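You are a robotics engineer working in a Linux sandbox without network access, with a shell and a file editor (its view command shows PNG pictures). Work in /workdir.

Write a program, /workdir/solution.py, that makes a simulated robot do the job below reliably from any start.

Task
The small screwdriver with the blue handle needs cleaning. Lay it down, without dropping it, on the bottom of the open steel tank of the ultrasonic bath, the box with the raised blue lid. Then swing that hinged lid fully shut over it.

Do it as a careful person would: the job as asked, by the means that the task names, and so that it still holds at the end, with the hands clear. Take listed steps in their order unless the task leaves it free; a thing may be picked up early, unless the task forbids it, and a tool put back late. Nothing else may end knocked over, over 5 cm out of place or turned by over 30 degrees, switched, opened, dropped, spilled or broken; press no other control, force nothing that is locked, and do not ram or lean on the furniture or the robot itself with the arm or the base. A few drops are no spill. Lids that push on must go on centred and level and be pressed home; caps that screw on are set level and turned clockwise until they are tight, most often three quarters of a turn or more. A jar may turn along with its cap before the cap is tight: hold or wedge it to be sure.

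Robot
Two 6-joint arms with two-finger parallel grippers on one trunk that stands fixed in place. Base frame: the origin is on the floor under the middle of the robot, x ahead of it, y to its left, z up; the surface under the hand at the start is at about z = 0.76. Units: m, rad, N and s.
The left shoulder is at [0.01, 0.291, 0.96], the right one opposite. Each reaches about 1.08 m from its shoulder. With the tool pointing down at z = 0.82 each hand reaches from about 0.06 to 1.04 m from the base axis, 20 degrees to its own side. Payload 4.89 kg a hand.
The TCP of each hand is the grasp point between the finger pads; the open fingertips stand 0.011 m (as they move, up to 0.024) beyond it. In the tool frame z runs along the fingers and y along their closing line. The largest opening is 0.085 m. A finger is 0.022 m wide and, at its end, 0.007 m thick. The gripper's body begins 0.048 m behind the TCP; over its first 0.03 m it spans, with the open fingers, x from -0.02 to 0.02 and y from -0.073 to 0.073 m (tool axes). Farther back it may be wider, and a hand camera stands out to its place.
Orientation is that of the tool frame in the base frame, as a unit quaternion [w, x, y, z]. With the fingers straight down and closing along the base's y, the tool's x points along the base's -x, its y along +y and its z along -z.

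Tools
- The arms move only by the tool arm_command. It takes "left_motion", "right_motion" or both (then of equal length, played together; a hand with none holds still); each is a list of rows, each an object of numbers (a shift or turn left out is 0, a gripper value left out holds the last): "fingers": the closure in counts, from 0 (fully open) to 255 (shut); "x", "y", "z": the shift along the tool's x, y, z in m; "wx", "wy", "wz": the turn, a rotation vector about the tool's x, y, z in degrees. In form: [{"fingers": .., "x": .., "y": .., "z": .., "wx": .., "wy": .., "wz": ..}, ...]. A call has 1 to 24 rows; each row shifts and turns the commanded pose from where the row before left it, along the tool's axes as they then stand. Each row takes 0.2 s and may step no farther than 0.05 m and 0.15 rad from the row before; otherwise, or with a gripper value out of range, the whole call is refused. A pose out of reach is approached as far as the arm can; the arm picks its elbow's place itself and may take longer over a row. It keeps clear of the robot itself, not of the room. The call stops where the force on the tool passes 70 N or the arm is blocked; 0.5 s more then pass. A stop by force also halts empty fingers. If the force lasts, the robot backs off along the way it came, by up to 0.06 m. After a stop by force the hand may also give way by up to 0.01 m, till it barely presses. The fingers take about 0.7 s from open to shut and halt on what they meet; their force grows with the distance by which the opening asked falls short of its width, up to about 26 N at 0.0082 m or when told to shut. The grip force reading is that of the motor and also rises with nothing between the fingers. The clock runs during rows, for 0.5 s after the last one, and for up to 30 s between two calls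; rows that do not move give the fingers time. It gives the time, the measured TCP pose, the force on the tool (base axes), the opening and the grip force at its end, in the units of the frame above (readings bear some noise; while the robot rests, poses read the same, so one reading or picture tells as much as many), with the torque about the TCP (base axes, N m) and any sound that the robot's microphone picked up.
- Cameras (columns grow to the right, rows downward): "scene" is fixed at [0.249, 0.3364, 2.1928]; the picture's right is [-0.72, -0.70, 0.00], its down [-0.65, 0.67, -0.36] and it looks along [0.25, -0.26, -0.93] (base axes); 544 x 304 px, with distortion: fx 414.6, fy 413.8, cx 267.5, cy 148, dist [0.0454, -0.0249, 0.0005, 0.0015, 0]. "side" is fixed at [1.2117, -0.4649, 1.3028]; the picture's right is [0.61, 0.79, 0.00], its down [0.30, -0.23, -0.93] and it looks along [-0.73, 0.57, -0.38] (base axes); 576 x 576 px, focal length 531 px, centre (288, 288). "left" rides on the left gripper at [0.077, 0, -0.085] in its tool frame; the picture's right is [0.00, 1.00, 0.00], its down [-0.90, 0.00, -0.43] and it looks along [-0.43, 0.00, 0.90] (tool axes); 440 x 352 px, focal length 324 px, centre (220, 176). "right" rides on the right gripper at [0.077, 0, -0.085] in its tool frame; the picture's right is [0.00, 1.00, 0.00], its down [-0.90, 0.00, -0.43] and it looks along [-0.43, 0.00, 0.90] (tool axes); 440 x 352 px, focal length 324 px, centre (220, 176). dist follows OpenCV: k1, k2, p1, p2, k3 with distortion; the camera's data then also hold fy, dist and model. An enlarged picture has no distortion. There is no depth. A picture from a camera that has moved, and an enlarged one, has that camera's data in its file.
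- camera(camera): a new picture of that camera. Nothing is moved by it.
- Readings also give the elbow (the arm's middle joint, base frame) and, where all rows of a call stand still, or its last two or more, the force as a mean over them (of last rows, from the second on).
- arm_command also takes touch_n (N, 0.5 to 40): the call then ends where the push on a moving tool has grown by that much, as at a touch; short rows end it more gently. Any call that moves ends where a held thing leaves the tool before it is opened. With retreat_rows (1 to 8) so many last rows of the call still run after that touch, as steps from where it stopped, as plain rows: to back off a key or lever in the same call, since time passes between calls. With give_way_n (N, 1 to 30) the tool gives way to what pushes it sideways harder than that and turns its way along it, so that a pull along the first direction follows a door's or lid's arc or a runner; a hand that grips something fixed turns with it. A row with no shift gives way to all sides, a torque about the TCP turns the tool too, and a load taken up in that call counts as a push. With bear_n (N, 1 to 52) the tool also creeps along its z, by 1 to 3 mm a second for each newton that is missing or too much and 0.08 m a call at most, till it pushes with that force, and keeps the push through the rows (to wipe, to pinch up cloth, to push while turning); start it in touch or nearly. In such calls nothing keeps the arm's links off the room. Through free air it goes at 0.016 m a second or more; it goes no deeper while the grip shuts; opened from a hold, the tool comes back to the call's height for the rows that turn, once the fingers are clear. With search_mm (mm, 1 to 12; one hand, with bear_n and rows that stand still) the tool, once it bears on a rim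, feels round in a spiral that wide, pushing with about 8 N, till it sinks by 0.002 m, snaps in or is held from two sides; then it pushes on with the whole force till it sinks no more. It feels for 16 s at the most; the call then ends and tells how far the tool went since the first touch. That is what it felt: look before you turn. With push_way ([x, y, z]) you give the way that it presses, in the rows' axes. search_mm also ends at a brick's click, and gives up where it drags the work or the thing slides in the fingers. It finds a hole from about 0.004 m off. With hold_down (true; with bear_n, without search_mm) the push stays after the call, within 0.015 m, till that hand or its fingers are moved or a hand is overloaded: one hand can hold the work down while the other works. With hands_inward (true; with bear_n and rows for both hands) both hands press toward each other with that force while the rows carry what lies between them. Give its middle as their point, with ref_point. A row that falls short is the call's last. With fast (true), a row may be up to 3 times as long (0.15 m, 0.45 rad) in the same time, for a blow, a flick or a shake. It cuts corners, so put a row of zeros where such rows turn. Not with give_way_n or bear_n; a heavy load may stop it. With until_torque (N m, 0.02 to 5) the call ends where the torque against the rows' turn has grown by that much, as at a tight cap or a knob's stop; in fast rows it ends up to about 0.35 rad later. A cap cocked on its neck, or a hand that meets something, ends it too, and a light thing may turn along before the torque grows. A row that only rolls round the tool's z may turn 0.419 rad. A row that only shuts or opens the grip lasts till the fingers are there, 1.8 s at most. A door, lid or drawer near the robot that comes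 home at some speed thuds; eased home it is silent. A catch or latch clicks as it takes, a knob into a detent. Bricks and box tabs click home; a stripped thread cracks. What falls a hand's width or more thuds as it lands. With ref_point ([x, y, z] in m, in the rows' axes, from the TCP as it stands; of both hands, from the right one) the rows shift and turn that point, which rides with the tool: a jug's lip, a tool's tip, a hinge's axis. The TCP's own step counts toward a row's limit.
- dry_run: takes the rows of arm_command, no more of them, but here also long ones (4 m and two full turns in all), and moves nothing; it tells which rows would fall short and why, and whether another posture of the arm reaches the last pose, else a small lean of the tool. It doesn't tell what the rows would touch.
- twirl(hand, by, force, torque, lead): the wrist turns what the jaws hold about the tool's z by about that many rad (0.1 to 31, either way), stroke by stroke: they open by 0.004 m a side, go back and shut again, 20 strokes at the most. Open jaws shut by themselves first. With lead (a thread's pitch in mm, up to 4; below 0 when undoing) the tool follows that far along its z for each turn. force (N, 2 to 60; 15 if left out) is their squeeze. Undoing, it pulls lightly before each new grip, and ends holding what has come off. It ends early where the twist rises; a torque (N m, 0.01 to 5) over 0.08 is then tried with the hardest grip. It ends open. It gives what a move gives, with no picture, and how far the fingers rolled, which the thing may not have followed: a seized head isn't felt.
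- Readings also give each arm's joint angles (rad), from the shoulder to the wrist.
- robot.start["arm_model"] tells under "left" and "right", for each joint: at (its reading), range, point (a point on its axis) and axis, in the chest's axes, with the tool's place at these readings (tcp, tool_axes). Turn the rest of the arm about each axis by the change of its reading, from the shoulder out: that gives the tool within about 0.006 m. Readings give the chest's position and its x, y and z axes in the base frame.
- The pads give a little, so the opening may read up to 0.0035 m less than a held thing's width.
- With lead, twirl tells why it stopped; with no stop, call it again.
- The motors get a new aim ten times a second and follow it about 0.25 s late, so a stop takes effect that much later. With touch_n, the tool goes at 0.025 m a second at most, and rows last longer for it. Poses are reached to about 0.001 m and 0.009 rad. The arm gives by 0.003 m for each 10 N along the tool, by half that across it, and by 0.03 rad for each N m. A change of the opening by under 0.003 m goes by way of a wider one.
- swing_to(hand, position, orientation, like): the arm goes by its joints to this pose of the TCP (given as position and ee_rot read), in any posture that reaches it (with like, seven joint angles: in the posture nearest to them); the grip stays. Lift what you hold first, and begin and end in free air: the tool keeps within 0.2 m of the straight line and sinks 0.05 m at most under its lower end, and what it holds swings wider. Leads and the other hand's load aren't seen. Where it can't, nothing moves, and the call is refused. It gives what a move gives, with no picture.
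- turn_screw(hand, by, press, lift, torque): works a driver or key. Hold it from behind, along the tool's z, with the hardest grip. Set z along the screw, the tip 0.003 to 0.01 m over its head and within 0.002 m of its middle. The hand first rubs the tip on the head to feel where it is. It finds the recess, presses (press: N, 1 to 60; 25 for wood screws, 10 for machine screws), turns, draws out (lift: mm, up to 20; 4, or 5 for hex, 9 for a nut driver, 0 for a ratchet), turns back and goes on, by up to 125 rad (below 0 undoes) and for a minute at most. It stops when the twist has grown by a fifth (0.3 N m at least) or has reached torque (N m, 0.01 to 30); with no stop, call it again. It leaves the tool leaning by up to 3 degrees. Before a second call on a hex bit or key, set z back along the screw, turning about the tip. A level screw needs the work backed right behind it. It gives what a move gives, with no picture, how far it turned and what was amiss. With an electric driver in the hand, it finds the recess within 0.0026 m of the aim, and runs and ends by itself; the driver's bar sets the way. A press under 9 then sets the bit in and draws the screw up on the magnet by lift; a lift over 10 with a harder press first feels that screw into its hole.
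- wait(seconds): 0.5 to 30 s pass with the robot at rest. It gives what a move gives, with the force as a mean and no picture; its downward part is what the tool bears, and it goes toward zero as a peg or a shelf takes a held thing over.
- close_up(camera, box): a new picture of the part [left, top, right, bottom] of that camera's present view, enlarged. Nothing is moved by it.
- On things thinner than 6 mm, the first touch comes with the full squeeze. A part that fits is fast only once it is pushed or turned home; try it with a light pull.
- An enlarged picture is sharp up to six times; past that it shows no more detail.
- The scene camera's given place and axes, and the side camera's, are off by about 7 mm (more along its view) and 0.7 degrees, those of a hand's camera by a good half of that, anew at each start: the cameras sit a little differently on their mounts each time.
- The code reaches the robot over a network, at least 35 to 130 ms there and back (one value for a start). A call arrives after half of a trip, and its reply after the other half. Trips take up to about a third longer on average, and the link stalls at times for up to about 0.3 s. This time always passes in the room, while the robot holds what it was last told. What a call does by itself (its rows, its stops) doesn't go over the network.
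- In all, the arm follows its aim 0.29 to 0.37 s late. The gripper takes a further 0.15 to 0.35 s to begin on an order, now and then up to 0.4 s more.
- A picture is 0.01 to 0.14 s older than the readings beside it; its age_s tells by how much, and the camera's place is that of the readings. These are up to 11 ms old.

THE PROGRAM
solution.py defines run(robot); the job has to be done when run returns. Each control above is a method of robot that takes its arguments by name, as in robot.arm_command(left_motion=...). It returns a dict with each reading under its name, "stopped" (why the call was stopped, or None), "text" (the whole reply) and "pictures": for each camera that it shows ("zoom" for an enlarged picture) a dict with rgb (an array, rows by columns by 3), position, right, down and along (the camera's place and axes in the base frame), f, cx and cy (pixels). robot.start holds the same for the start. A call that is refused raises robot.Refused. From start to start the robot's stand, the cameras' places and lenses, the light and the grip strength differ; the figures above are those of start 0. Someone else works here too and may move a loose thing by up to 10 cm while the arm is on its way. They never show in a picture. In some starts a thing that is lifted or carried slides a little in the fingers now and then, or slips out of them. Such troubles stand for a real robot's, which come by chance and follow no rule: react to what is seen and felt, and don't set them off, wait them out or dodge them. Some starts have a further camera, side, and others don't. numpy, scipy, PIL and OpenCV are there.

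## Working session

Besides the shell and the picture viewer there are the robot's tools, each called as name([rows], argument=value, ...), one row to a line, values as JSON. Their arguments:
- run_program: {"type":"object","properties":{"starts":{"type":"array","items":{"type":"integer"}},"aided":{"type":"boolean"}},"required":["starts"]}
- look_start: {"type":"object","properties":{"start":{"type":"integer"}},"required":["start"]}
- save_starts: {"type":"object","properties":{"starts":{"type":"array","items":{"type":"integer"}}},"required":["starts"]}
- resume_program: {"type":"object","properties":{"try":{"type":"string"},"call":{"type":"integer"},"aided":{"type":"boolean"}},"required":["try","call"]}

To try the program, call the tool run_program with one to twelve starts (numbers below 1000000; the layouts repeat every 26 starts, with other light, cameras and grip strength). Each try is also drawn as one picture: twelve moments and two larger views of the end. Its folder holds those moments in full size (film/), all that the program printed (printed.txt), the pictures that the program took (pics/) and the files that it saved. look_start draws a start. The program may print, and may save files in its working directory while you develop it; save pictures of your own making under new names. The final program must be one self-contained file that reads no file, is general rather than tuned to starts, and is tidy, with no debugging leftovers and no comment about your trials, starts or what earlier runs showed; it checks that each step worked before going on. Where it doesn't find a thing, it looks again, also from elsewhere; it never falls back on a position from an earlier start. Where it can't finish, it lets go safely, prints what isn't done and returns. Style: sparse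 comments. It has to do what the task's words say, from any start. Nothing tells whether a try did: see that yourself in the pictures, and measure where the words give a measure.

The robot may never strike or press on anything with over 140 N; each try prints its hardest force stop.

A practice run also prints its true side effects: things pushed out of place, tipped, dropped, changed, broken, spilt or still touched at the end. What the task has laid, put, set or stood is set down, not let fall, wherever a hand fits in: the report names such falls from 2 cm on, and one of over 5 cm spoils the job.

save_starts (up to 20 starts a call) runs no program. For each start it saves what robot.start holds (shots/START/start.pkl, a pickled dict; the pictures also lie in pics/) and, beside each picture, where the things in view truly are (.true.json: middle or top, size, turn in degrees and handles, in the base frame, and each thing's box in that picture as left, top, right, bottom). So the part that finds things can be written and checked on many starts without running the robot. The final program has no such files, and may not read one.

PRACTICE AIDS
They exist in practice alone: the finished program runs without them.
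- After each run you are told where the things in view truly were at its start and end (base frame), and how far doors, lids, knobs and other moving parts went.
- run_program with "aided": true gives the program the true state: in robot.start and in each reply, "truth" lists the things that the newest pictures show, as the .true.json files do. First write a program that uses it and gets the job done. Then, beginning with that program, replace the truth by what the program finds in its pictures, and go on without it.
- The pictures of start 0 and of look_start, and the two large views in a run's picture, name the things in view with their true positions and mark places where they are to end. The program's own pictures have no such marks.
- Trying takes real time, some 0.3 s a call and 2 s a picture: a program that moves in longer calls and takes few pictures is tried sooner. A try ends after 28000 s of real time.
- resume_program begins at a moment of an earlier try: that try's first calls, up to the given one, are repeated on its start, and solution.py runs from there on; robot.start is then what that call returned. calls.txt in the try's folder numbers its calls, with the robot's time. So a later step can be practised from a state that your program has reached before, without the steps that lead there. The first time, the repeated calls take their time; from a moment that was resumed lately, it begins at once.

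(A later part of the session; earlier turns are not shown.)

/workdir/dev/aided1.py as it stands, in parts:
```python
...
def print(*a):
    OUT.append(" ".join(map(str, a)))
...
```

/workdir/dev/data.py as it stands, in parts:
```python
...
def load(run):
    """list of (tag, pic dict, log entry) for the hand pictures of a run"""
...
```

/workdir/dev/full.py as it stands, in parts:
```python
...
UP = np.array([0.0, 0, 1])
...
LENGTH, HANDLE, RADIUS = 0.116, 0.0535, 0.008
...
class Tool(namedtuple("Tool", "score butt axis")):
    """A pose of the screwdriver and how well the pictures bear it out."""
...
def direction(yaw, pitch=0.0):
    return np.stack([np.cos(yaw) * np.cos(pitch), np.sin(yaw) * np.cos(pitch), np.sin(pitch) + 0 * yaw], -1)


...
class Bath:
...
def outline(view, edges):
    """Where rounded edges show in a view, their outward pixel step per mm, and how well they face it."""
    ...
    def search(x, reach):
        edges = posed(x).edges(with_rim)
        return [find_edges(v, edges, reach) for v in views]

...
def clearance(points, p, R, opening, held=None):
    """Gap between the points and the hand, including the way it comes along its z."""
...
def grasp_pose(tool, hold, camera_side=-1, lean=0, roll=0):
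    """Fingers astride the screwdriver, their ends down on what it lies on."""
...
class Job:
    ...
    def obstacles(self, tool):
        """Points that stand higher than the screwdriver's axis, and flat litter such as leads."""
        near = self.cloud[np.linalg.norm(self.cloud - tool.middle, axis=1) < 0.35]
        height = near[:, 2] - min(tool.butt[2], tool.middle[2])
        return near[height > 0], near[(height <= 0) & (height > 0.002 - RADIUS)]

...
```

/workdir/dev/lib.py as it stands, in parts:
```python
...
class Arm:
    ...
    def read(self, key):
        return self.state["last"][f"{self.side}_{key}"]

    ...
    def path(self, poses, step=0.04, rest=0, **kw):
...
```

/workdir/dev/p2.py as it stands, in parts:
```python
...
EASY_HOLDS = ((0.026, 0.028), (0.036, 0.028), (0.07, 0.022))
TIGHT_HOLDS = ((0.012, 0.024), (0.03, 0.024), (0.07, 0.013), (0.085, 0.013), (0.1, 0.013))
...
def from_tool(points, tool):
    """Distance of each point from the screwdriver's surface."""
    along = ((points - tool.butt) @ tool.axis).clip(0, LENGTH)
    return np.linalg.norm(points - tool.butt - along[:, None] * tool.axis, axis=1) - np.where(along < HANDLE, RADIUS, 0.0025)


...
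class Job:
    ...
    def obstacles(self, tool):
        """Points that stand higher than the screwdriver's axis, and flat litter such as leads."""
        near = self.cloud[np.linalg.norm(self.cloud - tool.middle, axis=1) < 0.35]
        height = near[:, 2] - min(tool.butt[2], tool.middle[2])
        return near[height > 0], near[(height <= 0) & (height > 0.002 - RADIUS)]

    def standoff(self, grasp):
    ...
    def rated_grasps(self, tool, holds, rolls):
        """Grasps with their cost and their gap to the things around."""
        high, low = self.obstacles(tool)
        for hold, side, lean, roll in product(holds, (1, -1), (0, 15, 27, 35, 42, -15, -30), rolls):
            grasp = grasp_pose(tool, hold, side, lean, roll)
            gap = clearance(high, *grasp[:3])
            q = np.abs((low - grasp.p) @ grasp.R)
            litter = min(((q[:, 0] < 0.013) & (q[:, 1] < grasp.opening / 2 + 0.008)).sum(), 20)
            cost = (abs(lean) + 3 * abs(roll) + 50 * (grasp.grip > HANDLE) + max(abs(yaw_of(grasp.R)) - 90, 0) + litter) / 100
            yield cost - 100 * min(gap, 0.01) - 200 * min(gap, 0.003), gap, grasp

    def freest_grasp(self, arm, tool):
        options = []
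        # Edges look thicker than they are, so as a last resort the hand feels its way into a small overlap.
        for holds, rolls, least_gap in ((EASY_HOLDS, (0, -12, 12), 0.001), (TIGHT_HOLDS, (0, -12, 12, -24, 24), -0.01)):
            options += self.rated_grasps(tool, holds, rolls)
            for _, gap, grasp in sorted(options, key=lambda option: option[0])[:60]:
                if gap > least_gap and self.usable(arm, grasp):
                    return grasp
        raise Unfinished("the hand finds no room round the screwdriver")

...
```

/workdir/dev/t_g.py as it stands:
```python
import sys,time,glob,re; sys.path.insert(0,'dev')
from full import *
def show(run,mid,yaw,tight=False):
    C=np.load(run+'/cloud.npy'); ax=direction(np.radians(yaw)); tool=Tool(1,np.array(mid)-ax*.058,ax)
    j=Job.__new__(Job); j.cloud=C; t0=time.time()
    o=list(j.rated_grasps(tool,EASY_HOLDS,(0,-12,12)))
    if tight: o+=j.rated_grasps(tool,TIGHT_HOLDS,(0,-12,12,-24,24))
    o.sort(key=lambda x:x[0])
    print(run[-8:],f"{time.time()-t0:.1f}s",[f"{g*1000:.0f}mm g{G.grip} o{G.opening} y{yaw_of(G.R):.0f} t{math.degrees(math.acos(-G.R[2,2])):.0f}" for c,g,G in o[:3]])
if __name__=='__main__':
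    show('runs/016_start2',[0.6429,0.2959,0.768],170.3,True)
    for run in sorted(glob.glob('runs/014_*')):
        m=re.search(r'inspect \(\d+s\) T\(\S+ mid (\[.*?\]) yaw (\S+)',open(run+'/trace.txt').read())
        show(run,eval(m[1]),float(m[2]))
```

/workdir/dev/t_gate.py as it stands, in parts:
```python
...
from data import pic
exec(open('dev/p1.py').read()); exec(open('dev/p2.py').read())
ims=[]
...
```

run_program(starts=[1237,5821,20466,48113,77350,131072,250009,399998,512345,670001,808080,999331])

```text
start 1237: the program ran to its end; ended at 269 s after 111 calls; force stops 0; side effects: none; picture: runs/017_start1237/film.png
truly, at the start (base frame, m): stubby screwdriver middle [0.744, 0.339, 0.768], turned 142.0 degrees; bath tank top [0.56, -0.258, 0.814], turned -180.0 degrees; bath lid middle [0.56, -0.327, 0.941], turned to 100.0 degrees (shut 0.0, open 100.0); charging button middle [0.571, 0.262, 0.794], slid to -0.0 (shut 0.0, open 0.002); phone middle [0.655, 0.215, 0.797], turned 90.0 degrees; ultrasonic bath plug middle [0.33, -0.388, 0.84], turned -180.0 degrees; charging power bank middle [0.641, 0.223, 0.776], turned 90.0 degrees; test weight middle [0.67, 0.095, 0.787], turned -90.0 degrees; ultrasonic bath middle [0.56, -0.242, 0.82], turned -180.0 degrees; usb plug middle [0.507, 0.236, 0.764], turned -91.0 degrees; start button middle [0.505, -0.182, 0.813], slid to -0.0 (shut 0.0, open 0.002); test weight middle [0.67, 0.04, 0.781], turned -90.0 degrees; jug lid middle [0.86, 0.291, 0.927], turned 98.0 degrees; ultrasonic bath cord middle [0.389, -0.343, 0.771]; usb extension lead middle [0.554, 0.318, 0.763]; measuring jug middle [0.29, -0.24, 0.832], turned 90.0 degrees
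truly, at the end (base frame, m): stubby screwdriver middle [0.558, -0.249, 0.822], turned -33.0 degrees; bath lid middle [0.56, -0.255, 0.883], turned to -0.0 degrees (shut 0.0, open 100.0); ultrasonic bath plug middle [0.33, -0.388, 0.84], turned -180.0 degrees; test lead socket middle [0.506, 0.368, 0.78], turned -30.0 degrees; measuring jug middle [0.29, -0.24, 0.832], turned 90.0 degrees; ultrasonic bath cord middle [0.389, -0.343, 0.771]; ultrasonic bath middle [0.56, -0.242, 0.82], turned -180.0 degrees; charging button middle [0.571, 0.262, 0.794], slid to -0.0 (shut 0.0, open 0.002); start button middle [0.505, -0.182, 0.813], slid to -0.0 (shut 0.0, open 0.002); esc key middle [0.543, 0.572, 0.778], slid to -0.0 (shut 0.0, open 0.003); usb extension lead middle [0.554, 0.318, 0.763]; ordinal key middle [0.569, 0.571, 0.778], slid to -0.0 (shut 0.0, open 0.003)
truly, parts that move: bath lid turns from 0 (shut) to 100 (open) degrees: 100 at the start, -0 to 100 on the way, -0 at the end; charging button slides from 0 (shut) to 2 (open) mm: -0 at the start, -0 to -0 on the way, -0 at the end; start button slides from 0 (shut) to 2 (open) mm: -0 at the start, -0 to -0 on the way, -0 at the end; esc key slides from 0 (shut) to 3 (open) mm: -0 at the start, -0 to -0 on the way, -0 at the end; ordinal key slides from 0 (shut) to 3 (open) mm: -0 at the start, -0 to -0 on the way, -0 at the end; ctrl key slides from 0 (shut) to 3 (open) mm: -0 at the start, -0 to -0 on the way, -0 at the end; shift key slides from 0 (shut) to 3 (open) mm: -0 at the start, -0 to -0 on the way, -0 at the end; caps key slides from 0 (shut) to 3 (open) mm: -0 at the start, -0 to -0 on the way, -0 at the end
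Done: the screwdriver lies in the tank and the lid is shut.

start 5821: the program ran to its end; ended at 272 s after 111 calls; force stops 0; side effects: none; picture: runs/017_start5821/film.png
truly, at the start (base frame, m): stubby screwdriver middle [0.744, 0.339, 0.768], turned 142.0 degrees; bath tank top [0.56, -0.258, 0.814], turned -180.0 degrees; bath lid middle [0.56, -0.327, 0.941], turned to 100.0 degrees (shut 0.0, open 100.0); ultrasonic bath plug middle [0.33, -0.388, 0.84], turned -180.0 degrees; ultrasonic bath middle [0.56, -0.242, 0.82], turned -180.0 degrees
truly, at the end (base frame, m): stubby screwdriver middle [0.56, -0.251, 0.822], turned -33.0 degrees; bath lid middle [0.56, -0.255, 0.883], turned to -0.0 degrees (shut 0.0, open 100.0); ultrasonic bath plug middle [0.33, -0.388, 0.84], turned -180.0 degrees; test lead socket middle [0.506, 0.368, 0.78], turned -30.0 degrees; measuring jug middle [0.29, -0.24, 0.832], turned 90.0 degrees; ultrasonic bath cord middle [0.389, -0.343, 0.771]; ultrasonic bath middle [0.56, -0.242, 0.82], turned -180.0 degrees; esc key middle [0.543, 0.572, 0.778], slid to -0.0 (shut 0.0, open 0.003); usb extension lead middle [0.554, 0.318, 0.763]; start button middle [0.505, -0.182, 0.813], slid to -0.0 (shut 0.0, open 0.002); ordinal key middle [0.569, 0.571, 0.778], slid to -0.0 (shut 0.0, open 0.003)
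truly, parts that move: bath lid turns from 0 (shut) to 100 (open) degrees: 100 at the start, -0 to 100 on the way, -0 at the end; charging button slides from 0 (shut) to 2 (open) mm: -0 at the start, -0 to -0 on the way, -0 at the end; esc key slides from 0 (shut) to 3 (open) mm: -0 at the start, -0 to -0 on the way, -0 at the end; ordinal key slides from 0 (shut) to 3 (open) mm: -0 at the start, -0 to -0 on the way, -0 at the end; start button slides from 0 (shut) to 2 (open) mm: -0 at the start, -0 to -0 on the way, -0 at the end; shift key slides from 0 (shut) to 3 (open) mm: -0 at the start, -0 to -0 on the way, -0 at the end; ctrl key slides from 0 (shut) to 3 (open) mm: -0 at the start, -0 to -0 on the way, -0 at the end; caps key slides from 0 (shut) to 3 (open) mm: -0 at the start, -0 to -0 on the way, -0 at the end
Done: the screwdriver lies in the tank and the lid is shut.

start 20466: the program ran to its end; ended at 344 s after 137 calls; force stops 0; side effects: none; picture: runs/017_start20466/film.png
truly, at the start (base frame, m): stubby screwdriver middle [0.744, 0.289, 0.768], turned 142.0 degrees; bath tank top [0.56, -0.308, 0.814], turned -180.0 degrees; bath lid middle [0.56, -0.377, 0.941], turned to 100.0 degrees (shut 0.0, open 100.0); ultrasonic bath plug middle [0.33, -0.438, 0.84], turned -180.0 degrees; ultrasonic bath middle [0.56, -0.291, 0.82], turned -180.0 degrees
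truly, at the end (base frame, m): stubby screwdriver middle [0.559, -0.298, 0.822], turned -32.0 degrees; bath lid middle [0.56, -0.305, 0.883], turned to -0.0 degrees (shut 0.0, open 100.0); ultrasonic bath plug middle [0.33, -0.438, 0.84], turned -180.0 degrees; measuring jug middle [0.29, -0.29, 0.832], turned 90.0 degrees; ultrasonic bath cord middle [0.389, -0.393, 0.771]; test lead socket middle [0.506, 0.318, 0.78], turned -30.0 degrees; start button middle [0.505, -0.232, 0.813], slid to -0.0 (shut 0.0, open 0.002); ultrasonic bath middle [0.56, -0.291, 0.82], turned -180.0 degrees; tab key middle [0.588, 0.526, 0.778], slid to -0.0 (shut 0.0, open 0.003); caps key middle [0.608, 0.528, 0.778], slid to -0.0 (shut 0.0, open 0.003); link lead middle [0.608, 0.435, 0.764]; earthing lead middle [0.614, 0.442, 0.765]
truly, parts that move: bath lid turns from 0 (shut) to 100 (open) degrees: 100 at the start, -0 to 100 on the way, -0 at the end; charging button slides from 0 (shut) to 2 (open) mm: -0 at the start, -0 to -0 on the way, -0 at the end; esc key slides from 0 (shut) to 3 (open) mm: -0 at the start, -0 to -0 on the way, -0 at the end; ordinal key slides from 0 (shut) to 3 (open) mm: -0 at the start, -0 to -0 on the way, -0 at the end; function one key slides from 0 (shut) to 3 (open) mm: -0 at the start, -0 to -0 on the way, -0 at the end; one key slides from 0 (shut) to 3 (open) mm: -0 at the start, -0 to -0 on the way, -0 at the end; tab key slides from 0 (shut) to 3 (open) mm: -0 at the start, -0 to -0 on the way, -0 at the end; two key slides from 0 (shut) to 3 (open) mm: -0 at the start, -0 to -0 on the way, -0 at the end
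Trying again: the screwdriver slipped out of the fingers.
Done: the screwdriver lies in the tank and the lid is shut.

start 48113: the program ran to its end; ended at 271 s after 111 calls; force stops 0; side effects: none; picture: runs/017_start48113/film.png
truly, at the start (base frame, m): stubby screwdriver middle [0.744, 0.339, 0.768], turned 142.0 degrees; bath tank top [0.56, -0.258, 0.814], turned -180.0 degrees; bath lid middle [0.56, -0.327, 0.941], turned to 100.0 degrees (shut 0.0, open 100.0); ultrasonic bath plug middle [0.33, -0.388, 0.84], turned -180.0 degrees; ultrasonic bath middle [0.56, -0.241, 0.82], turned -180.0 degrees; start button middle [0.505, -0.182, 0.813], slid to -0.0 (shut 0.0, open 0.002); measuring jug middle [0.29, -0.24, 0.832], turned 90.0 degrees; ultrasonic bath cord middle [0.389, -0.343, 0.771]; charging button middle [0.571, 0.262, 0.794], slid to -0.0 (shut 0.0, open 0.002); usb plug middle [0.507, 0.237, 0.764], turned -91.0 degrees
truly, at the end (base frame, m): stubby screwdriver middle [0.56, -0.249, 0.822], turned -33.0 degrees; bath lid middle [0.56, -0.255, 0.883], turned to -0.0 degrees (shut 0.0, open 100.0); ultrasonic bath plug middle [0.33, -0.388, 0.84], turned -180.0 degrees; test lead socket middle [0.506, 0.368, 0.78], turned -30.0 degrees; measuring jug middle [0.29, -0.24, 0.832], turned 90.0 degrees; ultrasonic bath cord middle [0.389, -0.343, 0.771]; ultrasonic bath middle [0.56, -0.241, 0.82], turned -180.0 degrees; esc key middle [0.542, 0.572, 0.778], slid to -0.0 (shut 0.0, open 0.003); start button middle [0.505, -0.182, 0.813], slid to -0.0 (shut 0.0, open 0.002); usb extension lead middle [0.554, 0.318, 0.763]; ordinal key middle [0.568, 0.571, 0.778], slid to -0.0 (shut 0.0, open 0.003);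 banana plug middle [0.597, 0.486, 0.765], turned -87.0 degrees
truly, parts that move: bath lid turns from 0 (shut) to 100 (open) degrees: 100 at the start, -0 to 100 on the way, -0 at the end; start button slides from 0 (shut) to 2 (open) mm: -0 at the start, -0 to -0 on the way, -0 at the end; charging button slides from 0 (shut) to 2 (open) mm: -0 at the start, -0 to -0 on the way, -0 at the end; esc key slides from 0 (shut) to 3 (open) mm: -0 at the start, -0 to -0 on the way, -0 at the end; ordinal key slides from 0 (shut) to 3 (open) mm: -0 at the start, -0 to -0 on the way, -0 at the end; tab key slides from 0 (shut) to 3 (open) mm: -0 at the start, -0 to -0 on the way, -0 at the end; shift key slides from 0 (shut) to 3 (open) mm: -0 at the start, -0 to -0 on the way, -0 at the end; ctrl key slides from 0 (shut) to 3 (open) mm: -0 at the start, -0 to -0 on the way, -0 at the end
Done: the screwdriver lies in the tank and the lid is shut.

start 77350: the program ran to its end; ended at 269 s after 111 calls; force stops 0; side effects: none; picture: runs/017_start77350/film.png
truly, at the start (base frame, m): stubby screwdriver middle [0.744, 0.389, 0.768], turned 142.0 degrees; bath tank top [0.56, -0.208, 0.814], turned -180.0 degrees; bath lid middle [0.56, -0.277, 0.941], turned to 100.0 degrees (shut 0.0, open 100.0); test weight middle [0.67, 0.145, 0.787], turned -90.0 degrees; phone middle [0.655, 0.265, 0.797], turned 90.0 degrees; test weight middle [0.67, 0.09, 0.781], turned -90.0 degrees; charging button middle [0.571, 0.312, 0.794], slid to -0.0 (shut 0.0, open 0.002); charging power bank middle [0.641, 0.273, 0.776], turned 90.0 degrees; ultrasonic bath plug middle [0.33, -0.338, 0.84], turned -180.0 degrees; usb plug middle [0.507, 0.286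, 0.764], turned -91.0 degrees; start button middle [0.505, -0.132, 0.813], slid to -0.0 (shut 0.0, open 0.002); ultrasonic bath middle [0.56, -0.192, 0.82], turned -180.0 degrees; jug lid middle [0.86, 0.341, 0.927], turned 98.0 degrees
truly, at the end (base frame, m): stubby screwdriver middle [0.561, -0.2, 0.822], turned -33.0 degrees; bath lid middle [0.56, -0.205, 0.883], turned to -0.0 degrees (shut 0.0, open 100.0); ultrasonic bath plug middle [0.33, -0.338, 0.84], turned -180.0 degrees; test lead socket middle [0.506, 0.418, 0.78], turned -30.0 degrees; charging button middle [0.571, 0.312, 0.794], slid to -0.0 (shut 0.0, open 0.002); ultrasonic bath cord middle [0.389, -0.293, 0.771]; usb extension lead middle [0.554, 0.368, 0.763]; measuring jug middle [0.29, -0.19, 0.832], turned 90.0 degrees; usb plug middle [0.507, 0.286, 0.764], turned -91.0 degrees
truly, parts that move: bath lid turns from 0 (shut) to 100 (open) degrees: 100 at the start, -0 to 100 on the way, -0 at the end; charging button slides from 0 (shut) to 2 (open) mm: -0 at the start, -0 to -0 on the way, -0 at the end; start button slides from 0 (shut) to 2 (open) mm: -0 at the start, -0 to -0 on the way, -0 at the end; esc key slides from 0 (shut) to 3 (open) mm: -0 at the start, -0 to -0 on the way, -0 at the end; ordinal key slides from 0 (shut) to 3 (open) mm: -0 at the start, -0 to -0 on the way, -0 at the end; shift key slides from 0 (shut) to 3 (open) mm: -0 at the start, -0 to -0 on the way, -0 at the end; ctrl key slides from 0 (shut) to 3 (open) mm: -0 at the start, -0 to -0 on the way, -0 at the end; caps key slides from 0 (shut) to 3 (open) mm: -0 at the start, -0 to -0 on the way, -0 at the end
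Done: the screwdriver lies in the tank and the lid is shut.

start 131072: the program ran to its end; ended at 275 s after 111 calls; force stops 0; side effects: none; picture: runs/017_start131072/film.png
truly, at the start (base frame, m): stubby screwdriver middle [0.744, 0.389, 0.768], turned 142.0 degrees; bath tank top [0.56, -0.208, 0.814], turned -180.0 degrees; bath lid middle [0.56, -0.277, 0.941], turned to 100.0 degrees (shut 0.0, open 100.0); start button middle [0.505, -0.132, 0.813], slid to -0.0 (shut 0.0, open 0.002); ultrasonic bath plug middle [0.33, -0.338, 0.84], turned -180.0 degrees; ultrasonic bath middle [0.56, -0.192, 0.82], turned -180.0 degrees; test weight middle [0.67, 0.09, 0.781], turned -90.0 degrees; test weight middle [0.67, 0.145, 0.787], turned -90.0 degrees; measuring jug middle [0.29, -0.19, 0.832], turned 90.0 degrees; charging button middle [0.571, 0.312, 0.794], slid to -0.0 (shut 0.0, open 0.002); phone middle [0.655, 0.265, 0.797], turned 90.0 degrees; usb plug middle [0.507, 0.286, 0.764], turned -91.0 degrees
truly, at the end (base frame, m): stubby screwdriver middle [0.559, -0.2, 0.822], turned -33.0 degrees; bath tank top [0.56, -0.208, 0.814], turned 180.0 degrees; bath lid middle [0.56, -0.205, 0.883], turned to -0.0 degrees (shut 0.0, open 100.0); ultrasonic bath plug middle [0.33, -0.338, 0.84], turned -180.0 degrees; test lead socket middle [0.506, 0.418, 0.78], turned -30.0 degrees; charging button middle [0.571, 0.312, 0.794], slid to -0.0 (shut 0.0, open 0.002); ultrasonic bath cord middle [0.389, -0.293, 0.771]; usb extension lead middle [0.554, 0.368, 0.763]; usb plug middle [0.507, 0.286, 0.764], turned -91.0 degrees; measuring jug middle [0.29, -0.19, 0.832], turned 90.0 degrees
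truly, parts that move: bath lid turns from 0 (shut) to 100 (open) degrees: 100 at the start, -0 to 100 on the way, -0 at the end; start button slides from 0 (shut) to 2 (open) mm: -0 at the start, -0 to -0 on the way, -0 at the end; charging button slides from 0 (shut) to 2 (open) mm: -0 at the start, -0 to -0 on the way, -0 at the end; esc key slides from 0 (shut) to 3 (open) mm: -0 at the start, -0 to -0 on the way, -0 at the end; ordinal key slides from 0 (shut) to 3 (open) mm: -0 at the start, -0 to -0 on the way, -0 at the end; shift key slides from 0 (shut) to 3 (open) mm: -0 at the start, -0 to -0 on the way, -0 at the end; ctrl key slides from 0 (shut) to 3 (open) mm: -0 at the start, -0 to -0 on the way, -0 at the end; caps key slides from 0 (shut) to 3 (open) mm: -0 at the start, -0 to -0 on the way, -0 at the end
Done: the screwdriver lies in the tank and the lid is shut.

start 250009: the program ran to its end; ended at 279 s after 111 calls; force stops 0; side effects: none; picture: runs/017_start250009/film.png
truly, at the start (base frame, m): stubby screwdriver middle [0.744, 0.339, 0.768], turned 142.0 degrees; bath tank top [0.56, -0.258, 0.814], turned -180.0 degrees; bath lid middle [0.56, -0.327, 0.941], turned to 100.0 degrees (shut 0.0, open 100.0); ultrasonic bath plug middle [0.33, -0.388, 0.84], turned -180.0 degrees; measuring jug middle [0.29, -0.24, 0.832], turned 90.0 degrees; start button middle [0.505, -0.182, 0.813], slid to -0.0 (shut 0.0, open 0.002); ultrasonic bath middle [0.56, -0.242, 0.82], turned -180.0 degrees; ultrasonic bath cord middle [0.389, -0.343, 0.771]
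truly, at the end (base frame, m): stubby screwdriver middle [0.56, -0.249, 0.822], turned -33.0 degrees; bath lid middle [0.56, -0.255, 0.883], turned to -0.0 degrees (shut 0.0, open 100.0); ultrasonic bath plug middle [0.33, -0.388, 0.84], turned -180.0 degrees; test lead socket middle [0.506, 0.368, 0.78], turned -30.0 degrees; measuring jug middle [0.29, -0.24, 0.832], turned 90.0 degrees; ultrasonic bath cord middle [0.389, -0.343, 0.771]; ultrasonic bath middle [0.56, -0.242, 0.82], turned -180.0 degrees; start button middle [0.505, -0.182, 0.813], slid to -0.0 (shut 0.0, open 0.002); esc key middle [0.543, 0.572, 0.778], slid to -0.0 (shut 0.0, open 0.003); usb extension lead middle [0.554, 0.318, 0.763]
truly, parts that move: bath lid turns from 0 (shut) to 100 (open) degrees: 100 at the start, -0 to 100 on the way, -0 at the end; start button slides from 0 (shut) to 2 (open) mm: -0 at the start, -0 to -0 on the way, -0 at the end; charging button slides from 0 (shut) to 2 (open) mm: -0 at the start, -0 to -0 on the way, -0 at the end; esc key slides from 0 (shut) to 3 (open) mm: -0 at the start, -0 to -0 on the way, -0 at the end; ordinal key slides from 0 (shut) to 3 (open) mm: -0 at the start, -0 to -0 on the way, -0 at the end; isolator switch turns from -45 (shut) to 45 (open) degrees: -45 at the start, -45 to -45 on the way, -45 at the end; shift key slides from 0 (shut) to 3 (open) mm: -0 at the start, -0 to -0 on the way, -0 at the end; ctrl key slides from 0 (shut) to 3 (open) mm: -0 at the start, -0 to -0 on the way, -0 at the end
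Done: the screwdriver lies in the tank and the lid is shut.

start 399998: the program ran to its end; ended at 279 s after 111 calls; force stops 0; side effects: none; picture: runs/017_start399998/film.png
truly, at the start (base frame, m): stubby screwdriver middle [0.744, 0.289, 0.768], turned 142.0 degrees; bath tank top [0.56, -0.308, 0.814], turned -180.0 degrees; bath lid middle [0.56, -0.377, 0.941], turned to 100.0 degrees (shut 0.0, open 100.0); charging button middle [0.571, 0.212, 0.794], slid to -0.0 (shut 0.0, open 0.002); usb plug middle [0.507, 0.186, 0.764], turned -91.0 degrees; phone middle [0.655, 0.165, 0.797], turned 90.0 degrees; test weight middle [0.67, 0.045, 0.787], turned -90.0 degrees; charging power bank middle [0.641, 0.173, 0.776], turned 90.0 degrees; test weight middle [0.67, -0.01, 0.781], turned -90.0 degrees; usb extension lead middle [0.554, 0.268, 0.763]; test lead socket middle [0.506, 0.318, 0.78], turned -30.0 degrees; ultrasonic bath plug middle [0.33, -0.438, 0.84], turned -180.0 degrees
truly, at the end (base frame, m): stubby screwdriver middle [0.559, -0.3, 0.822], turned -33.0 degrees; bath lid middle [0.56, -0.305, 0.883], turned to -0.0 degrees (shut 0.0, open 100.0); ultrasonic bath plug middle [0.33, -0.438, 0.84], turned -180.0 degrees; measuring jug middle [0.29, -0.29, 0.832], turned 90.0 degrees; ultrasonic bath cord middle [0.389, -0.393, 0.771]; test lead socket middle [0.506, 0.318, 0.78], turned -30.0 degrees; start button middle [0.505, -0.232, 0.813], slid to -0.0 (shut 0.0, open 0.002); ultrasonic bath middle [0.56, -0.292, 0.82], turned -180.0 degrees; esc key middle [0.543, 0.522, 0.778], slid to -0.0 (shut 0.0, open 0.003); ordinal key middle [0.569, 0.521, 0.778], slid to -0.0 (shut 0.0, open 0.003);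 function one key middle [0.543, 0.561, 0.778], slid to -0.0 (shut 0.0, open 0.003); one key middle [0.569, 0.541, 0.778], slid to -0.0 (shut 0.0, open 0.003); tab key middle [0.589, 0.526, 0.778], slid to -0.0 (shut 0.0, open 0.003); two key middle [0.569, 0.561, 0.778], slid to -0.0 (shut 0.0, open 0.003); function two key middle [0.544, 0.581, 0.778], slid to -0.0 (shut 0.0, open 0.003); q key middle [0.589, 0.55, 0.778], slid to -0.0 (shut 0.0, open 0.003)
truly, parts that move: bath lid turns from 0 (shut) to 100 (open) degrees: 100 at the start, -0 to 100 on the way, -0 at the end; charging button slides from 0 (shut) to 2 (open) mm: -0 at the start, -0 to -0 on the way, -0 at the end; esc key slides from 0 (shut) to 3 (open) mm: -0 at the start, -0 to -0 on the way, -0 at the end; ordinal key slides from 0 (shut) to 3 (open) mm: -0 at the start, -0 to -0 on the way, -0 at the end; function one key slides from 0 (shut) to 3 (open) mm: -0 at the start, -0 to -0 on the way, -0 at the end; one key slides from 0 (shut) to 3 (open) mm: -0 at the start, -0 to -0 on the way, -0 at the end; tab key slides from 0 (shut) to 3 (open) mm: -0 at the start, -0 to -0 on the way, -0 at the end; two key slides from 0 (shut) to 3 (open) mm: -0 at the start, -0 to -0 on the way, -0 at the end
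Done: the screwdriver lies in the tank and the lid is shut.

start 512345: the program ran to its end; ended at 270 s after 111 calls; force stops 0; side effects: none; picture: runs/017_start512345/film.png
truly, at the start (base frame, m): stubby screwdriver middle [0.744, 0.339, 0.768], turned 142.0 degrees; bath tank top [0.56, -0.258, 0.814], turned -180.0 degrees; bath lid middle [0.56, -0.327, 0.941], turned to 100.0 degrees (shut 0.0, open 100.0); charging button middle [0.571, 0.262, 0.794], slid to -0.0 (shut 0.0, open 0.002); usb plug middle [0.507, 0.236, 0.764], turned -91.0 degrees; phone middle [0.655, 0.215, 0.797], turned 90.0 degrees; test weight middle [0.67, 0.095, 0.787], turned -90.0 degrees; test weight middle [0.67, 0.04, 0.781], turned -90.0 degrees; charging power bank middle [0.641, 0.223, 0.776], turned 90.0 degrees; start button middle [0.505, -0.182, 0.813], slid to -0.0 (shut 0.0, open 0.002); ultrasonic bath plug middle [0.33, -0.388, 0.84], turned -180.0 degrees
truly, at the end (base frame, m): stubby screwdriver middle [0.559, -0.25, 0.822], turned -33.0 degrees; bath lid middle [0.56, -0.255, 0.883], turned to -0.0 degrees (shut 0.0, open 100.0); ultrasonic bath plug middle [0.33, -0.388, 0.84], turned -180.0 degrees; test lead socket middle [0.506, 0.368, 0.78], turned -30.0 degrees; measuring jug middle [0.29, -0.24, 0.832], turned 90.0 degrees; ultrasonic bath cord middle [0.389, -0.343, 0.771]; charging button middle [0.571, 0.262, 0.794], slid to -0.0 (shut 0.0, open 0.002); ultrasonic bath middle [0.56, -0.242, 0.82], turned -180.0 degrees; esc key middle [0.543, 0.572, 0.778], slid to -0.0 (shut 0.0, open 0.003); usb extension lead middle [0.554, 0.318, 0.763]; start button middle [0.505, -0.182, 0.813], slid to -0.0 (shut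 0.0, open 0.002); ordinal key middle [0.569, 0.571, 0.778], slid to -0.0 (shut 0.0, open 0.003)
truly, parts that move: bath lid turns from 0 (shut) to 100 (open) degrees: 100 at the start, -0 to 100 on the way, -0 at the end; charging button slides from 0 (shut) to 2 (open) mm: -0 at the start, -0 to -0 on the way, -0 at the end; start button slides from 0 (shut) to 2 (open) mm: -0 at the start, -0 to -0 on the way, -0 at the end; esc key slides from 0 (shut) to 3 (open) mm: -0 at the start, -0 to -0 on the way, -0 at the end; ordinal key slides from 0 (shut) to 3 (open) mm: -0 at the start, -0 to -0 on the way, -0 at the end; tab key slides from 0 (shut) to 3 (open) mm: -0 at the start, -0 to -0 on the way, -0 at the end; caps key slides from 0 (shut) to 3 (open) mm: -0 at the start, -0 to -0 on the way, -0 at the end; shift key slides from 0 (shut) to 3 (open) mm: -0 at the start, -0 to -0 on the way, -0 at the end
Done: the screwdriver lies in the tank and the lid is shut.

start 670001: the program ran to its end; ended at 269 s after 111 calls; force stops 0; side effects: none; picture: runs/017_start670001/film.png
truly, at the start (base frame, m): stubby screwdriver middle [0.744, 0.289, 0.768], turned 142.0 degrees; bath tank top [0.56, -0.308, 0.814], turned -180.0 degrees; bath lid middle [0.56, -0.377, 0.941], turned to 100.0 degrees (shut 0.0, open 100.0); ultrasonic bath middle [0.56, -0.292, 0.82], turned -180.0 degrees; ultrasonic bath plug middle [0.33, -0.438, 0.84], turned -180.0 degrees; start button middle [0.505, -0.232, 0.813], slid to -0.0 (shut 0.0, open 0.002); ultrasonic bath cord middle [0.389, -0.393, 0.771]
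truly, at the end (base frame, m): stubby screwdriver middle [0.559, -0.3, 0.822], turned -33.0 degrees; bath tank top [0.56, -0.308, 0.814], turned -180.0 degrees; bath lid middle [0.56, -0.305, 0.883], turned to -0.0 degrees (shut 0.0, open 100.0); ultrasonic bath plug middle [0.33, -0.438, 0.84], turned -180.0 degrees; measuring jug middle [0.29, -0.29, 0.832], turned 90.0 degrees; ultrasonic bath cord middle [0.389, -0.393, 0.771]; ultrasonic bath middle [0.56, -0.292, 0.82], turned -180.0 degrees; start button middle [0.505, -0.232, 0.813], slid to -0.0 (shut 0.0, open 0.002); test lead socket middle [0.506, 0.318, 0.78], turned -30.0 degrees; esc key middle [0.543, 0.522, 0.778], slid to -0.0 (shut 0.0, open 0.003); ordinal key middle [0.569, 0.521, 0.778], slid to -0.0 (shut 0.0, open 0.003); function one key middle [0.543, 0.561, 0.778], slid to -0.0 (shut 0.0, open 0.003); one key middle [0.569, 0.541, 0.778], slid to -0.0 (shut 0.0, open 0.003); tab key middle [0.589, 0.526, 0.778], slid to -0.0 (shut 0.0, open 0.003); two key middle [0.569, 0.561, 0.778], slid to -0.0 (shut 0.0, open 0.003); function two key middle [0.544, 0.581, 0.778], slid to -0.0 (shut 0.0, open 0.003)
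truly, parts that move: bath lid turns from 0 (shut) to 100 (open) degrees: 100 at the start, -0 to 100 on the way, -0 at the end; start button slides from 0 (shut) to 2 (open) mm: -0 at the start, -0 to -0 on the way, -0 at the end; charging button slides from 0 (shut) to 2 (open) mm: -0 at the start, -0 to -0 on the way, -0 at the end; esc key slides from 0 (shut) to 3 (open) mm: -0 at the start, -0 to -0 on the way, -0 at the end; ordinal key slides from 0 (shut) to 3 (open) mm: -0 at the start, -0 to -0 on the way, -0 at the end; function one key slides from 0 (shut) to 3 (open) mm: -0 at the start, -0 to -0 on the way, -0 at the end; one key slides from 0 (shut) to 3 (open) mm: -0 at the start, -0 to -0 on the way, -0 at the end; tab key slides from 0 (shut) to 3 (open) mm: -0 at the start, -0 to -0 on the way, -0 at the end
Done: the screwdriver lies in the tank and the lid is shut.

start 808080: the program ran to its end; ended at 278 s after 111 calls; force stops 0; side effects: none; picture: runs/017_start808080/film.png
truly, at the start (base frame, m): stubby screwdriver middle [0.744, 0.389, 0.768], turned 142.0 degrees; bath tank top [0.56, -0.208, 0.814], turned -180.0 degrees; bath lid middle [0.56, -0.277, 0.941], turned to 100.0 degrees (shut 0.0, open 100.0); start button middle [0.505, -0.132, 0.813], slid to -0.0 (shut 0.0, open 0.002)
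truly, at the end (base frame, m): stubby screwdriver middle [0.558, -0.198, 0.822], turned -33.0 degrees; bath lid middle [0.56, -0.205, 0.883], turned to -0.0 degrees (shut 0.0, open 100.0); ultrasonic bath plug middle [0.33, -0.338, 0.84], turned -180.0 degrees; test lead socket middle [0.506, 0.418, 0.78], turned -30.0 degrees; charging button middle [0.571, 0.312, 0.794], slid to -0.0 (shut 0.0, open 0.002); ultrasonic bath cord middle [0.389, -0.293, 0.771]; usb extension lead middle [0.554, 0.368, 0.763]; usb plug middle [0.507, 0.286, 0.764], turned -91.0 degrees; measuring jug middle [0.29, -0.19, 0.832], turned 90.0 degrees
truly, parts that move: bath lid turns from 0 (shut) to 100 (open) degrees: 100 at the start, -0 to 100 on the way, -0 at the end; start button slides from 0 (shut) to 2 (open) mm: -0 at the start, -0 to -0 on the way, -0 at the end; charging button slides from 0 (shut) to 2 (open) mm: -0 at the start, -0 to -0 on the way, -0 at the end; tab key slides from 0 (shut) to 3 (open) mm: -0 at the start, -0 to -0 on the way, -0 at the end; caps key slides from 0 (shut) to 3 (open) mm: -0 at the start, -0 to -0 on the way, -0 at the end; isolator switch turns from -45 (shut) to 45 (open) degrees: -45 at the start, -45 to -45 on the way, -45 at the end
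Done: the screwdriver lies in the tank and the lid is shut.

start 999331: the program ran to its end; ended at 276 s after 111 calls; force stops 0; side effects: none; picture: runs/017_start999331/film.png
truly, at the start (base frame, m): stubby screwdriver middle [0.744, 0.339, 0.768], turned 142.0 degrees; bath tank top [0.56, -0.258, 0.814], turned -180.0 degrees; bath lid middle [0.56, -0.327, 0.941], turned to 100.0 degrees (shut 0.0, open 100.0); ultrasonic bath middle [0.56, -0.241, 0.82], turned -180.0 degrees; start button middle [0.505, -0.182, 0.813], slid to -0.0 (shut 0.0, open 0.002); ultrasonic bath plug middle [0.33, -0.388, 0.84], turned -180.0 degrees; charging button middle [0.571, 0.262, 0.794], slid to -0.0 (shut 0.0, open 0.002); usb plug middle [0.507, 0.237, 0.764], turned -91.0 degrees; phone middle [0.655, 0.215, 0.797], turned 90.0 degrees; test weight middle [0.67, 0.095, 0.787], turned -90.0 degrees; test weight middle [0.67, 0.04, 0.781], turned -90.0 degrees; ultrasonic bath cord middle [0.389, -0.343, 0.771]; charging power bank middle [0.641, 0.223, 0.776], turned 90.0 degrees
truly, at the end (base frame, m): stubby screwdriver middle [0.559, -0.25, 0.822], turned -34.0 degrees; bath lid middle [0.56, -0.255, 0.883], turned to -0.0 degrees (shut 0.0, open 100.0); ultrasonic bath plug middle [0.33, -0.388, 0.84], turned -180.0 degrees; test lead socket middle [0.506, 0.368, 0.78], turned -30.0 degrees; measuring jug middle [0.29, -0.24, 0.832], turned 90.0 degrees; ultrasonic bath cord middle [0.389, -0.343, 0.771]; ultrasonic bath middle [0.56, -0.241, 0.82], turned -180.0 degrees; esc key middle [0.542, 0.572, 0.778], slid to -0.0 (shut 0.0, open 0.003); start button middle [0.505, -0.182, 0.813], slid to -0.0 (shut 0.0, open 0.002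); usb extension lead middle [0.554, 0.318, 0.763]; ordinal key middle [0.568, 0.571, 0.778], slid to -0.0 (shut 0.0, open 0.003)
truly, parts that move: bath lid turns from 0 (shut) to 100 (open) degrees: 100 at the start, -0 to 100 on the way, -0 at the end; start button slides from 0 (shut) to 2 (open) mm: -0 at the start, -0 to -0 on the way, -0 at the end; charging button slides from 0 (shut) to 2 (open) mm: -0 at the start, -0 to -0 on the way, -0 at the end; esc key slides from 0 (shut) to 3 (open) mm: -0 at the start, -0 to -0 on the way, -0 at the end; ordinal key slides from 0 (shut) to 3 (open) mm: -0 at the start, -0 to -0 on the way, -0 at the end; tab key slides from 0 (shut) to 3 (open) mm: -0 at the start, -0 to -0 on the way, -0 at the end; shift key slides from 0 (shut) to 3 (open) mm: -0 at the start, -0 to -0 on the way, -0 at the end; ctrl key slides from 0 (shut) to 3 (open) mm: -0 at the start, -0 to -0 on the way, -0 at the end
Done: the screwdriver lies in the tank and the lid is shut.
```

```bash
cd /workdir; sed -n '7,32p' runs/017_start20466/trace.txt | cut -c1-330; grep -l heard runs/017_*/trace.txt
```

```text
56 relief (44s) <(18463, 3)>
56 inspect (108s) T(0.65 mid [0.7448,0.289 ,0.768 ] yaw 142.2 pitch -0.0)
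56 tank_grasp (0s) None
56 freest_grasp (18s) G([0.7548,0.2754,0.7899] yaw -46 z [ 0.56,-0.22,-0.8 ] g 0.026)
   close look T(0.62 mid [0.7462,0.2885,0.768 ] yaw 143.2 pitch -0.0)
   close look T(0.54 mid [0.7452,0.289 ,0.768 ] yaw 143.3 pitch 0.0)
100    left touch at [0.7535,0.2749,0.7918] open 0.0278 F [0.5, 0.2, 0.9] 
103    left None at [0.7525,0.2745,0.7929] open 0.0141 F [1.1, -0.5, 1.0] 
104    left touch at [0.7531,0.2746,0.7985] open 0.0002 F [-0.2, -0.2, 1.3] 
105 pick raised Retry('the screwdriver slipped out of the fingers')
125 locate_tools (7s) [T(0.65 mid [0.7497,0.2907,0.7675] yaw 143.9 pitch -0.5) T(0.28 mid [0.7051,0.3231,0.7661] yaw -35.4 pitch 0.1) T(0.26 mid [0.7319,0.301 ,0.7642] yaw -14.8 pitch -3.5)]
125 relief (12s) <(17155, 3)>
125 inspect (36s) T(0.65 mid [0.7496,0.2907,0.768 ] yaw 144.0 pitch -0.0)
125 tank_grasp (0s) None
125 freest_grasp (13s) G([0.7571,0.2852,0.7861] yaw -36 z [ 0.46,-0.34,-0.82] g 0.036)
   close look T(0.62 mid [0.7518,0.289 ,0.768 ] yaw 144.6 pitch -0.0)
   close look T(0.54 mid [0.7541,0.2886,0.768 ] yaw 145.8 pitch -0.0)
165    left touch at [0.7565,0.2854,0.7876] open 0.0282 F [-0.2, 0.8, 0.0] 
168    left None at [0.7569,0.2851,0.7892] open 0.015 F [0.4, -0.3, -0.3] 
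170 pick (22s) None
170 free_spot (0s) [ 0.496,-0.008, 0.76 ]
202    left touch at [ 0.4949,-0.0176, 0.7894] open 0.015 F [-0.1, 0.2, 0.7] 
209 lay_on_bench (47s) None
222 locate_tools (1s) [T(0.60 mid [ 0.4956,-0.0086, 0.768 ] yaw 92.1 pitch 0.3) T(0.19 mid [ 0.4985,-0.0665, 0.7698] yaw -86.5 pitch 3.1) T(0.10 mid [0.6463,0.2102,0.8487] yaw -52.9 pitch -1.4)]
222 inspect (14s) T(0.60 mid [ 0.4956,-0.0086, 0.768 ] yaw 92.0 pitch -0.0)
222 tank_grasp (1s) G([0.4952,0.0019,0.7842] yaw 92 z [ 0., 0.,-1.] g 0.0685)
runs/017_start5821/trace.txt
runs/017_start77350/trace.txt
```

View /workdir/runs/017_start20466/film.png

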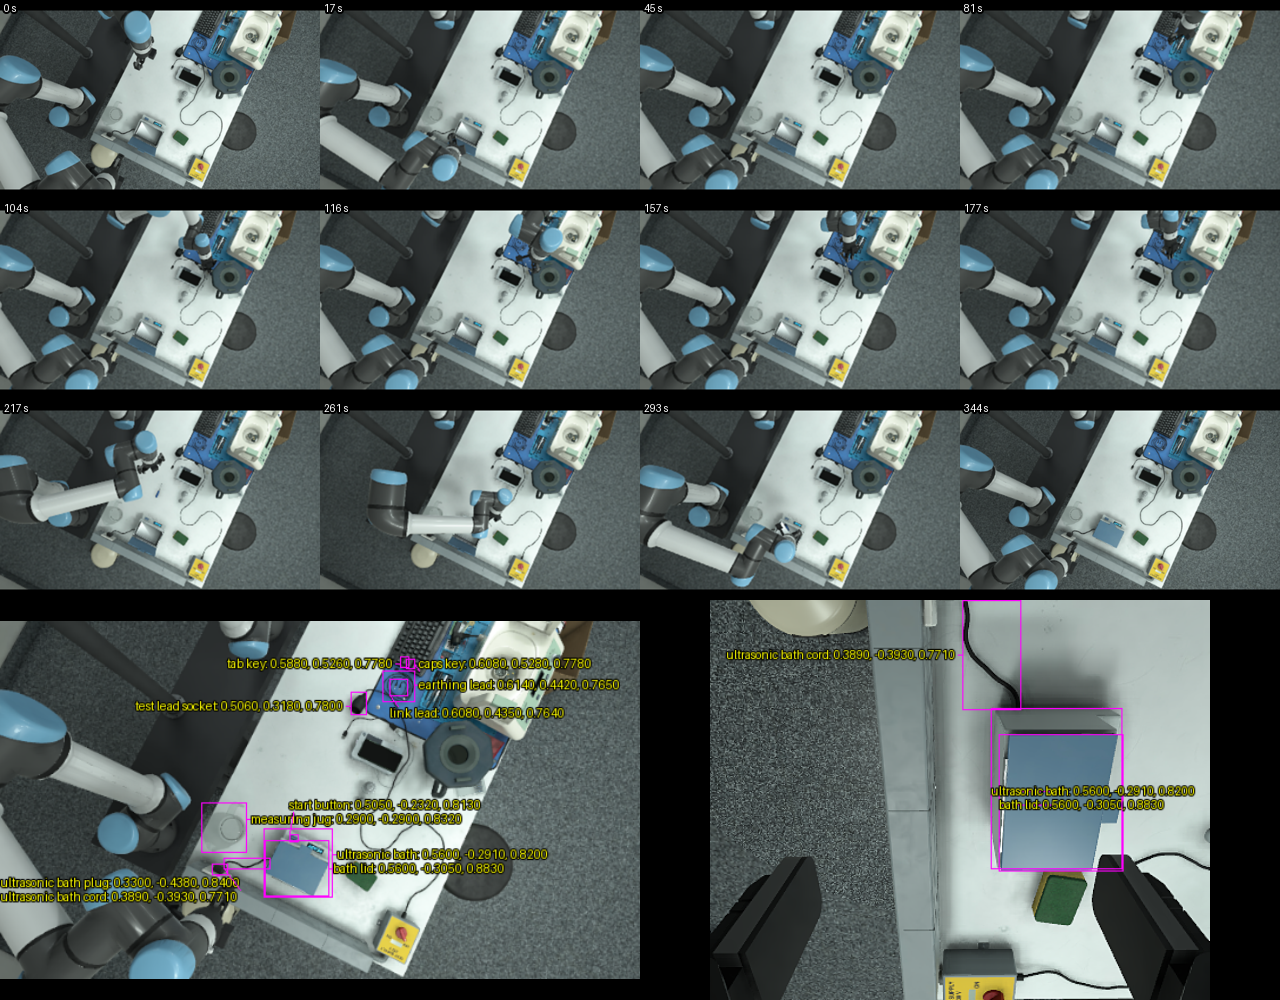

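```bash
cd /workdir && cat > dev/t_g2.py <<'EOF'
import sys,time,glob,re; sys.path.insert(0,'dev')
from full import *
for run in sorted(glob.glob('runs/014_*')+glob.glob('runs/017_*')):
    m=re.search(r'inspect \(\d+s\) T\(\S+ mid (\[.*?\]) yaw (\S+)',open(run+'/trace.txt').read())
    C=np.load(run+'/cloud.npy'); ax=direction(np.radians(float(m[2]))); tool=Tool(1,np.array(eval(m[1]))-ax*.058,ax)
    j=Job.__new__(Job); j.cloud=C; high,_=j.obstacles(tool)
    G=grasp_pose(tool,(0.036,0.028),1,35,0)
    near=high[np.linalg.norm(high-G.p,axis=1)<0.2]
    q=(near-G.p)@G.R; near=near[(np.abs(q[:, :2]).max(1) < np.minimum(0.045 - q[:, 2], 0.125)) & (q[:, 2] < 0.035)]
    g=np.array([clearance(np.tile(p,(3,1)),*G[:3]) for p in near])
    k=np.argsort(g)[:4]; side=np.cross(UP,ax)
    print(run[9:],[round(clearance(high,*grasp_pose(tool,h,1,l)[:3])*1000) for h,l in (((.036,.028),27),((.036,.028),35),((.036,.028),42),((.07,.022),15),((.07,.022),27))],
          [(round(g[i]*1000),*(np.round([(near[i]-tool.butt)@ax*1000,(near[i]-tool.butt)@side*1000,(near[i][2]-.76)*1000]).astype(int).tolist())) for i in k[2:3]])
EOF
python dev/t_g2.py
```

```text
start104 [1, 13, 13, 1, 0] [(14, 49, -27, 151)]
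start105 [0, 13, 14, -5, -6] [(14, 51, -30, 153)]
start106 [-2, 9, 12, 0, 13] [(11, 52, -25, 152)]
start107 [-3, -3, -2, -3, -4] [(-3, 36, 19, 9)]
start108 [-2, 2, 3, -6, -5] [(2, 28, -15, 9)]
start109 [-1, 4, 2, -5, -2] [(4, 54, 10, 9)]
start110 [-5, -3, -1, 1, -1] [(-3, 32, -13, 13)]
start111 [-2, 11, 12, 0, 2] [(14, 51, -28, 153)]
start112 [0, 7, 8, -2, -3] [(7, 61, 9, 12)]
start113 [3, 8, 10, 2, 0] [(17, 48, -31, 153)]
start114 [-2, -1, 1, 1, 17] [(-1, 28, 21, 13)]
start115 [-2, -2, 0, -3, -2] [(-2, 35, 20, 8)]
start1237 [-2, 0, -1, -7, -7] [(0, 50, 15, 8)]
start131072 [0, 12, 12, 2, 4] [(14, 49, -30, 151)]
start20466 [-4, 4, 3, -2, 1] [(4, 55, 21, 9)]
start250009 [-2, 13, 11, -4, -5] [(14, 50, -29, 153)]
start399998 [0, 11, 9, 2, 23] [(12, 50, -28, 149)]
start48113 [-1, 10, 8, 1, 3] [(10, 62, 13, 9)]
start512345 [-1, 2, 1, -6, -7] [(2, 29, 15, 9)]
start5821 [-1, 12, 11, -6, -6] [(12, 51, -25, 151)]
start670001 [-1, 2, 2, -5, -2] [(2, 26, -12, 16)]
start77350 [3, 13, 17, 4, 24] [(13, 49, -29, 150)]
start808080 [-1, -2, -1, -7, -7] [(-2, 50, 13, 12)]
start999331 [-1, 2, 2, -1, 0] [(2, 53, 15, 9)]
```

```bash
cd /workdir && python - <<'EOF'
s=open('dev/p2.py').read()
def rep(old,new):
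    global s
    assert s.count(old)==1,old
    s=s.replace(old,new)
rep('''        """Points that stand higher than the screwdriver's axis, and flat litter such as leads."""
''','''        """Points that stand in the hand's way, and flat litter such as leads or the screwdriver's own blurred outline."""
''')
rep("""        return near[height > 0], near[(height <= 0) & (height > 0.002 - RADIUS)]
""","""        high = height > np.where(from_tool(near, tool) < 0.02, RADIUS + 0.002, 0)
        return near[high], near[~high & (height > 0.002 - RADIUS)]
""")
rep("((EASY_HOLDS, (0, -12, 12), 0.001), (TIGHT_HOLDS, (0, -12, 12, -24, 24), -0.01))","((EASY_HOLDS, (0,), 0.002), (TIGHT_HOLDS, (0, -12, 12), -0.01))")
rep("3 * abs(roll)","5 * abs(roll)")
open('dev/p2.py','w').write(s)
t=open('dev/t_g.py').read()
t=t.replace("EASY_HOLDS,(0,-12,12)","EASY_HOLDS,(0,)").replace("(0,-12,12,-24,24)","(0,-12,12)").replace("sorted(glob.glob('runs/014_*'))","sorted(glob.glob('runs/014_*')+glob.glob('runs/017_*'))").replace("o[:3]","o[:2]")
open('dev/t_g.py','w').write(t)
EOF
cat dev/p1.py dev/p2.py > dev/full.py; python dev/t_g.py
```

```text
6_start2 2.1s ['3mm g0.1 o0.013 y-10 t15', '6mm g0.1 o0.013 y-10 t12']
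start104 0.2s ['14mm g0.036 o0.028 y-38 t35', '19mm g0.026 o0.028 y-38 t42']
start105 0.2s ['13mm g0.036 o0.028 y-38 t35', '20mm g0.026 o0.028 y-38 t42']
start106 0.2s ['13mm g0.036 o0.028 y-38 t35', '18mm g0.026 o0.028 y-38 t42']
start107 0.2s ['14mm g0.036 o0.028 y-38 t35', '17mm g0.026 o0.028 y-38 t42']
start108 0.2s ['12mm g0.036 o0.028 y-38 t35', '18mm g0.026 o0.028 y-38 t42']
start109 0.2s ['12mm g0.036 o0.028 y-38 t35', '14mm g0.026 o0.028 y-38 t42']
start110 0.2s ['14mm g0.036 o0.028 y-38 t35', '10mm g0.026 o0.028 y-38 t35']
start111 0.2s ['14mm g0.036 o0.028 y-38 t35', '19mm g0.026 o0.028 y-38 t42']
start112 0.2s ['13mm g0.036 o0.028 y-38 t35', '11mm g0.026 o0.028 y-38 t42']
start113 0.2s ['17mm g0.036 o0.028 y-38 t35', '10mm g0.026 o0.028 y-38 t35']
start114 0.2s ['13mm g0.036 o0.028 y-38 t35', '15mm g0.026 o0.028 y-38 t42']
start115 0.4s ['8mm g0.036 o0.028 y-38 t35', '8mm g0.036 o0.028 y-38 t42']
tart1237 0.2s ['8mm g0.036 o0.028 y-38 t35', '8mm g0.026 o0.028 y-38 t42']
rt131072 0.2s ['12mm g0.036 o0.028 y-38 t35', '12mm g0.026 o0.028 y-38 t42']
art20466 0.5s ['11mm g0.036 o0.028 y-38 t35', '15mm g0.026 o0.028 y-38 t42']
rt250009 0.2s ['14mm g0.036 o0.028 y-38 t35', '19mm g0.026 o0.028 y-38 t42']
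rt399998 0.2s ['12mm g0.036 o0.028 y-38 t35', '12mm g0.026 o0.028 y-38 t42']
art48113 0.2s ['14mm g0.036 o0.028 y-38 t35', '20mm g0.026 o0.028 y-38 t42']
rt512345 0.2s ['9mm g0.036 o0.028 y-38 t35', '9mm g0.036 o0.028 y-38 t42']
tart5821 0.2s ['12mm g0.036 o0.028 y-38 t35', '13mm g0.026 o0.028 y-38 t42']
rt670001 0.2s ['12mm g0.036 o0.028 y-38 t35', '12mm g0.026 o0.028 y-38 t42']
art77350 0.3s ['13mm g0.036 o0.028 y-38 t35', '15mm g0.026 o0.028 y-38 t42']
rt808080 0.3s ['15mm g0.036 o0.028 y-38 t35', '10mm g0.036 o0.028 y-38 t42']
rt999331 0.2s ['15mm g0.036 o0.028 y-38 t35', '17mm g0.026 o0.028 y-38 t42']
```

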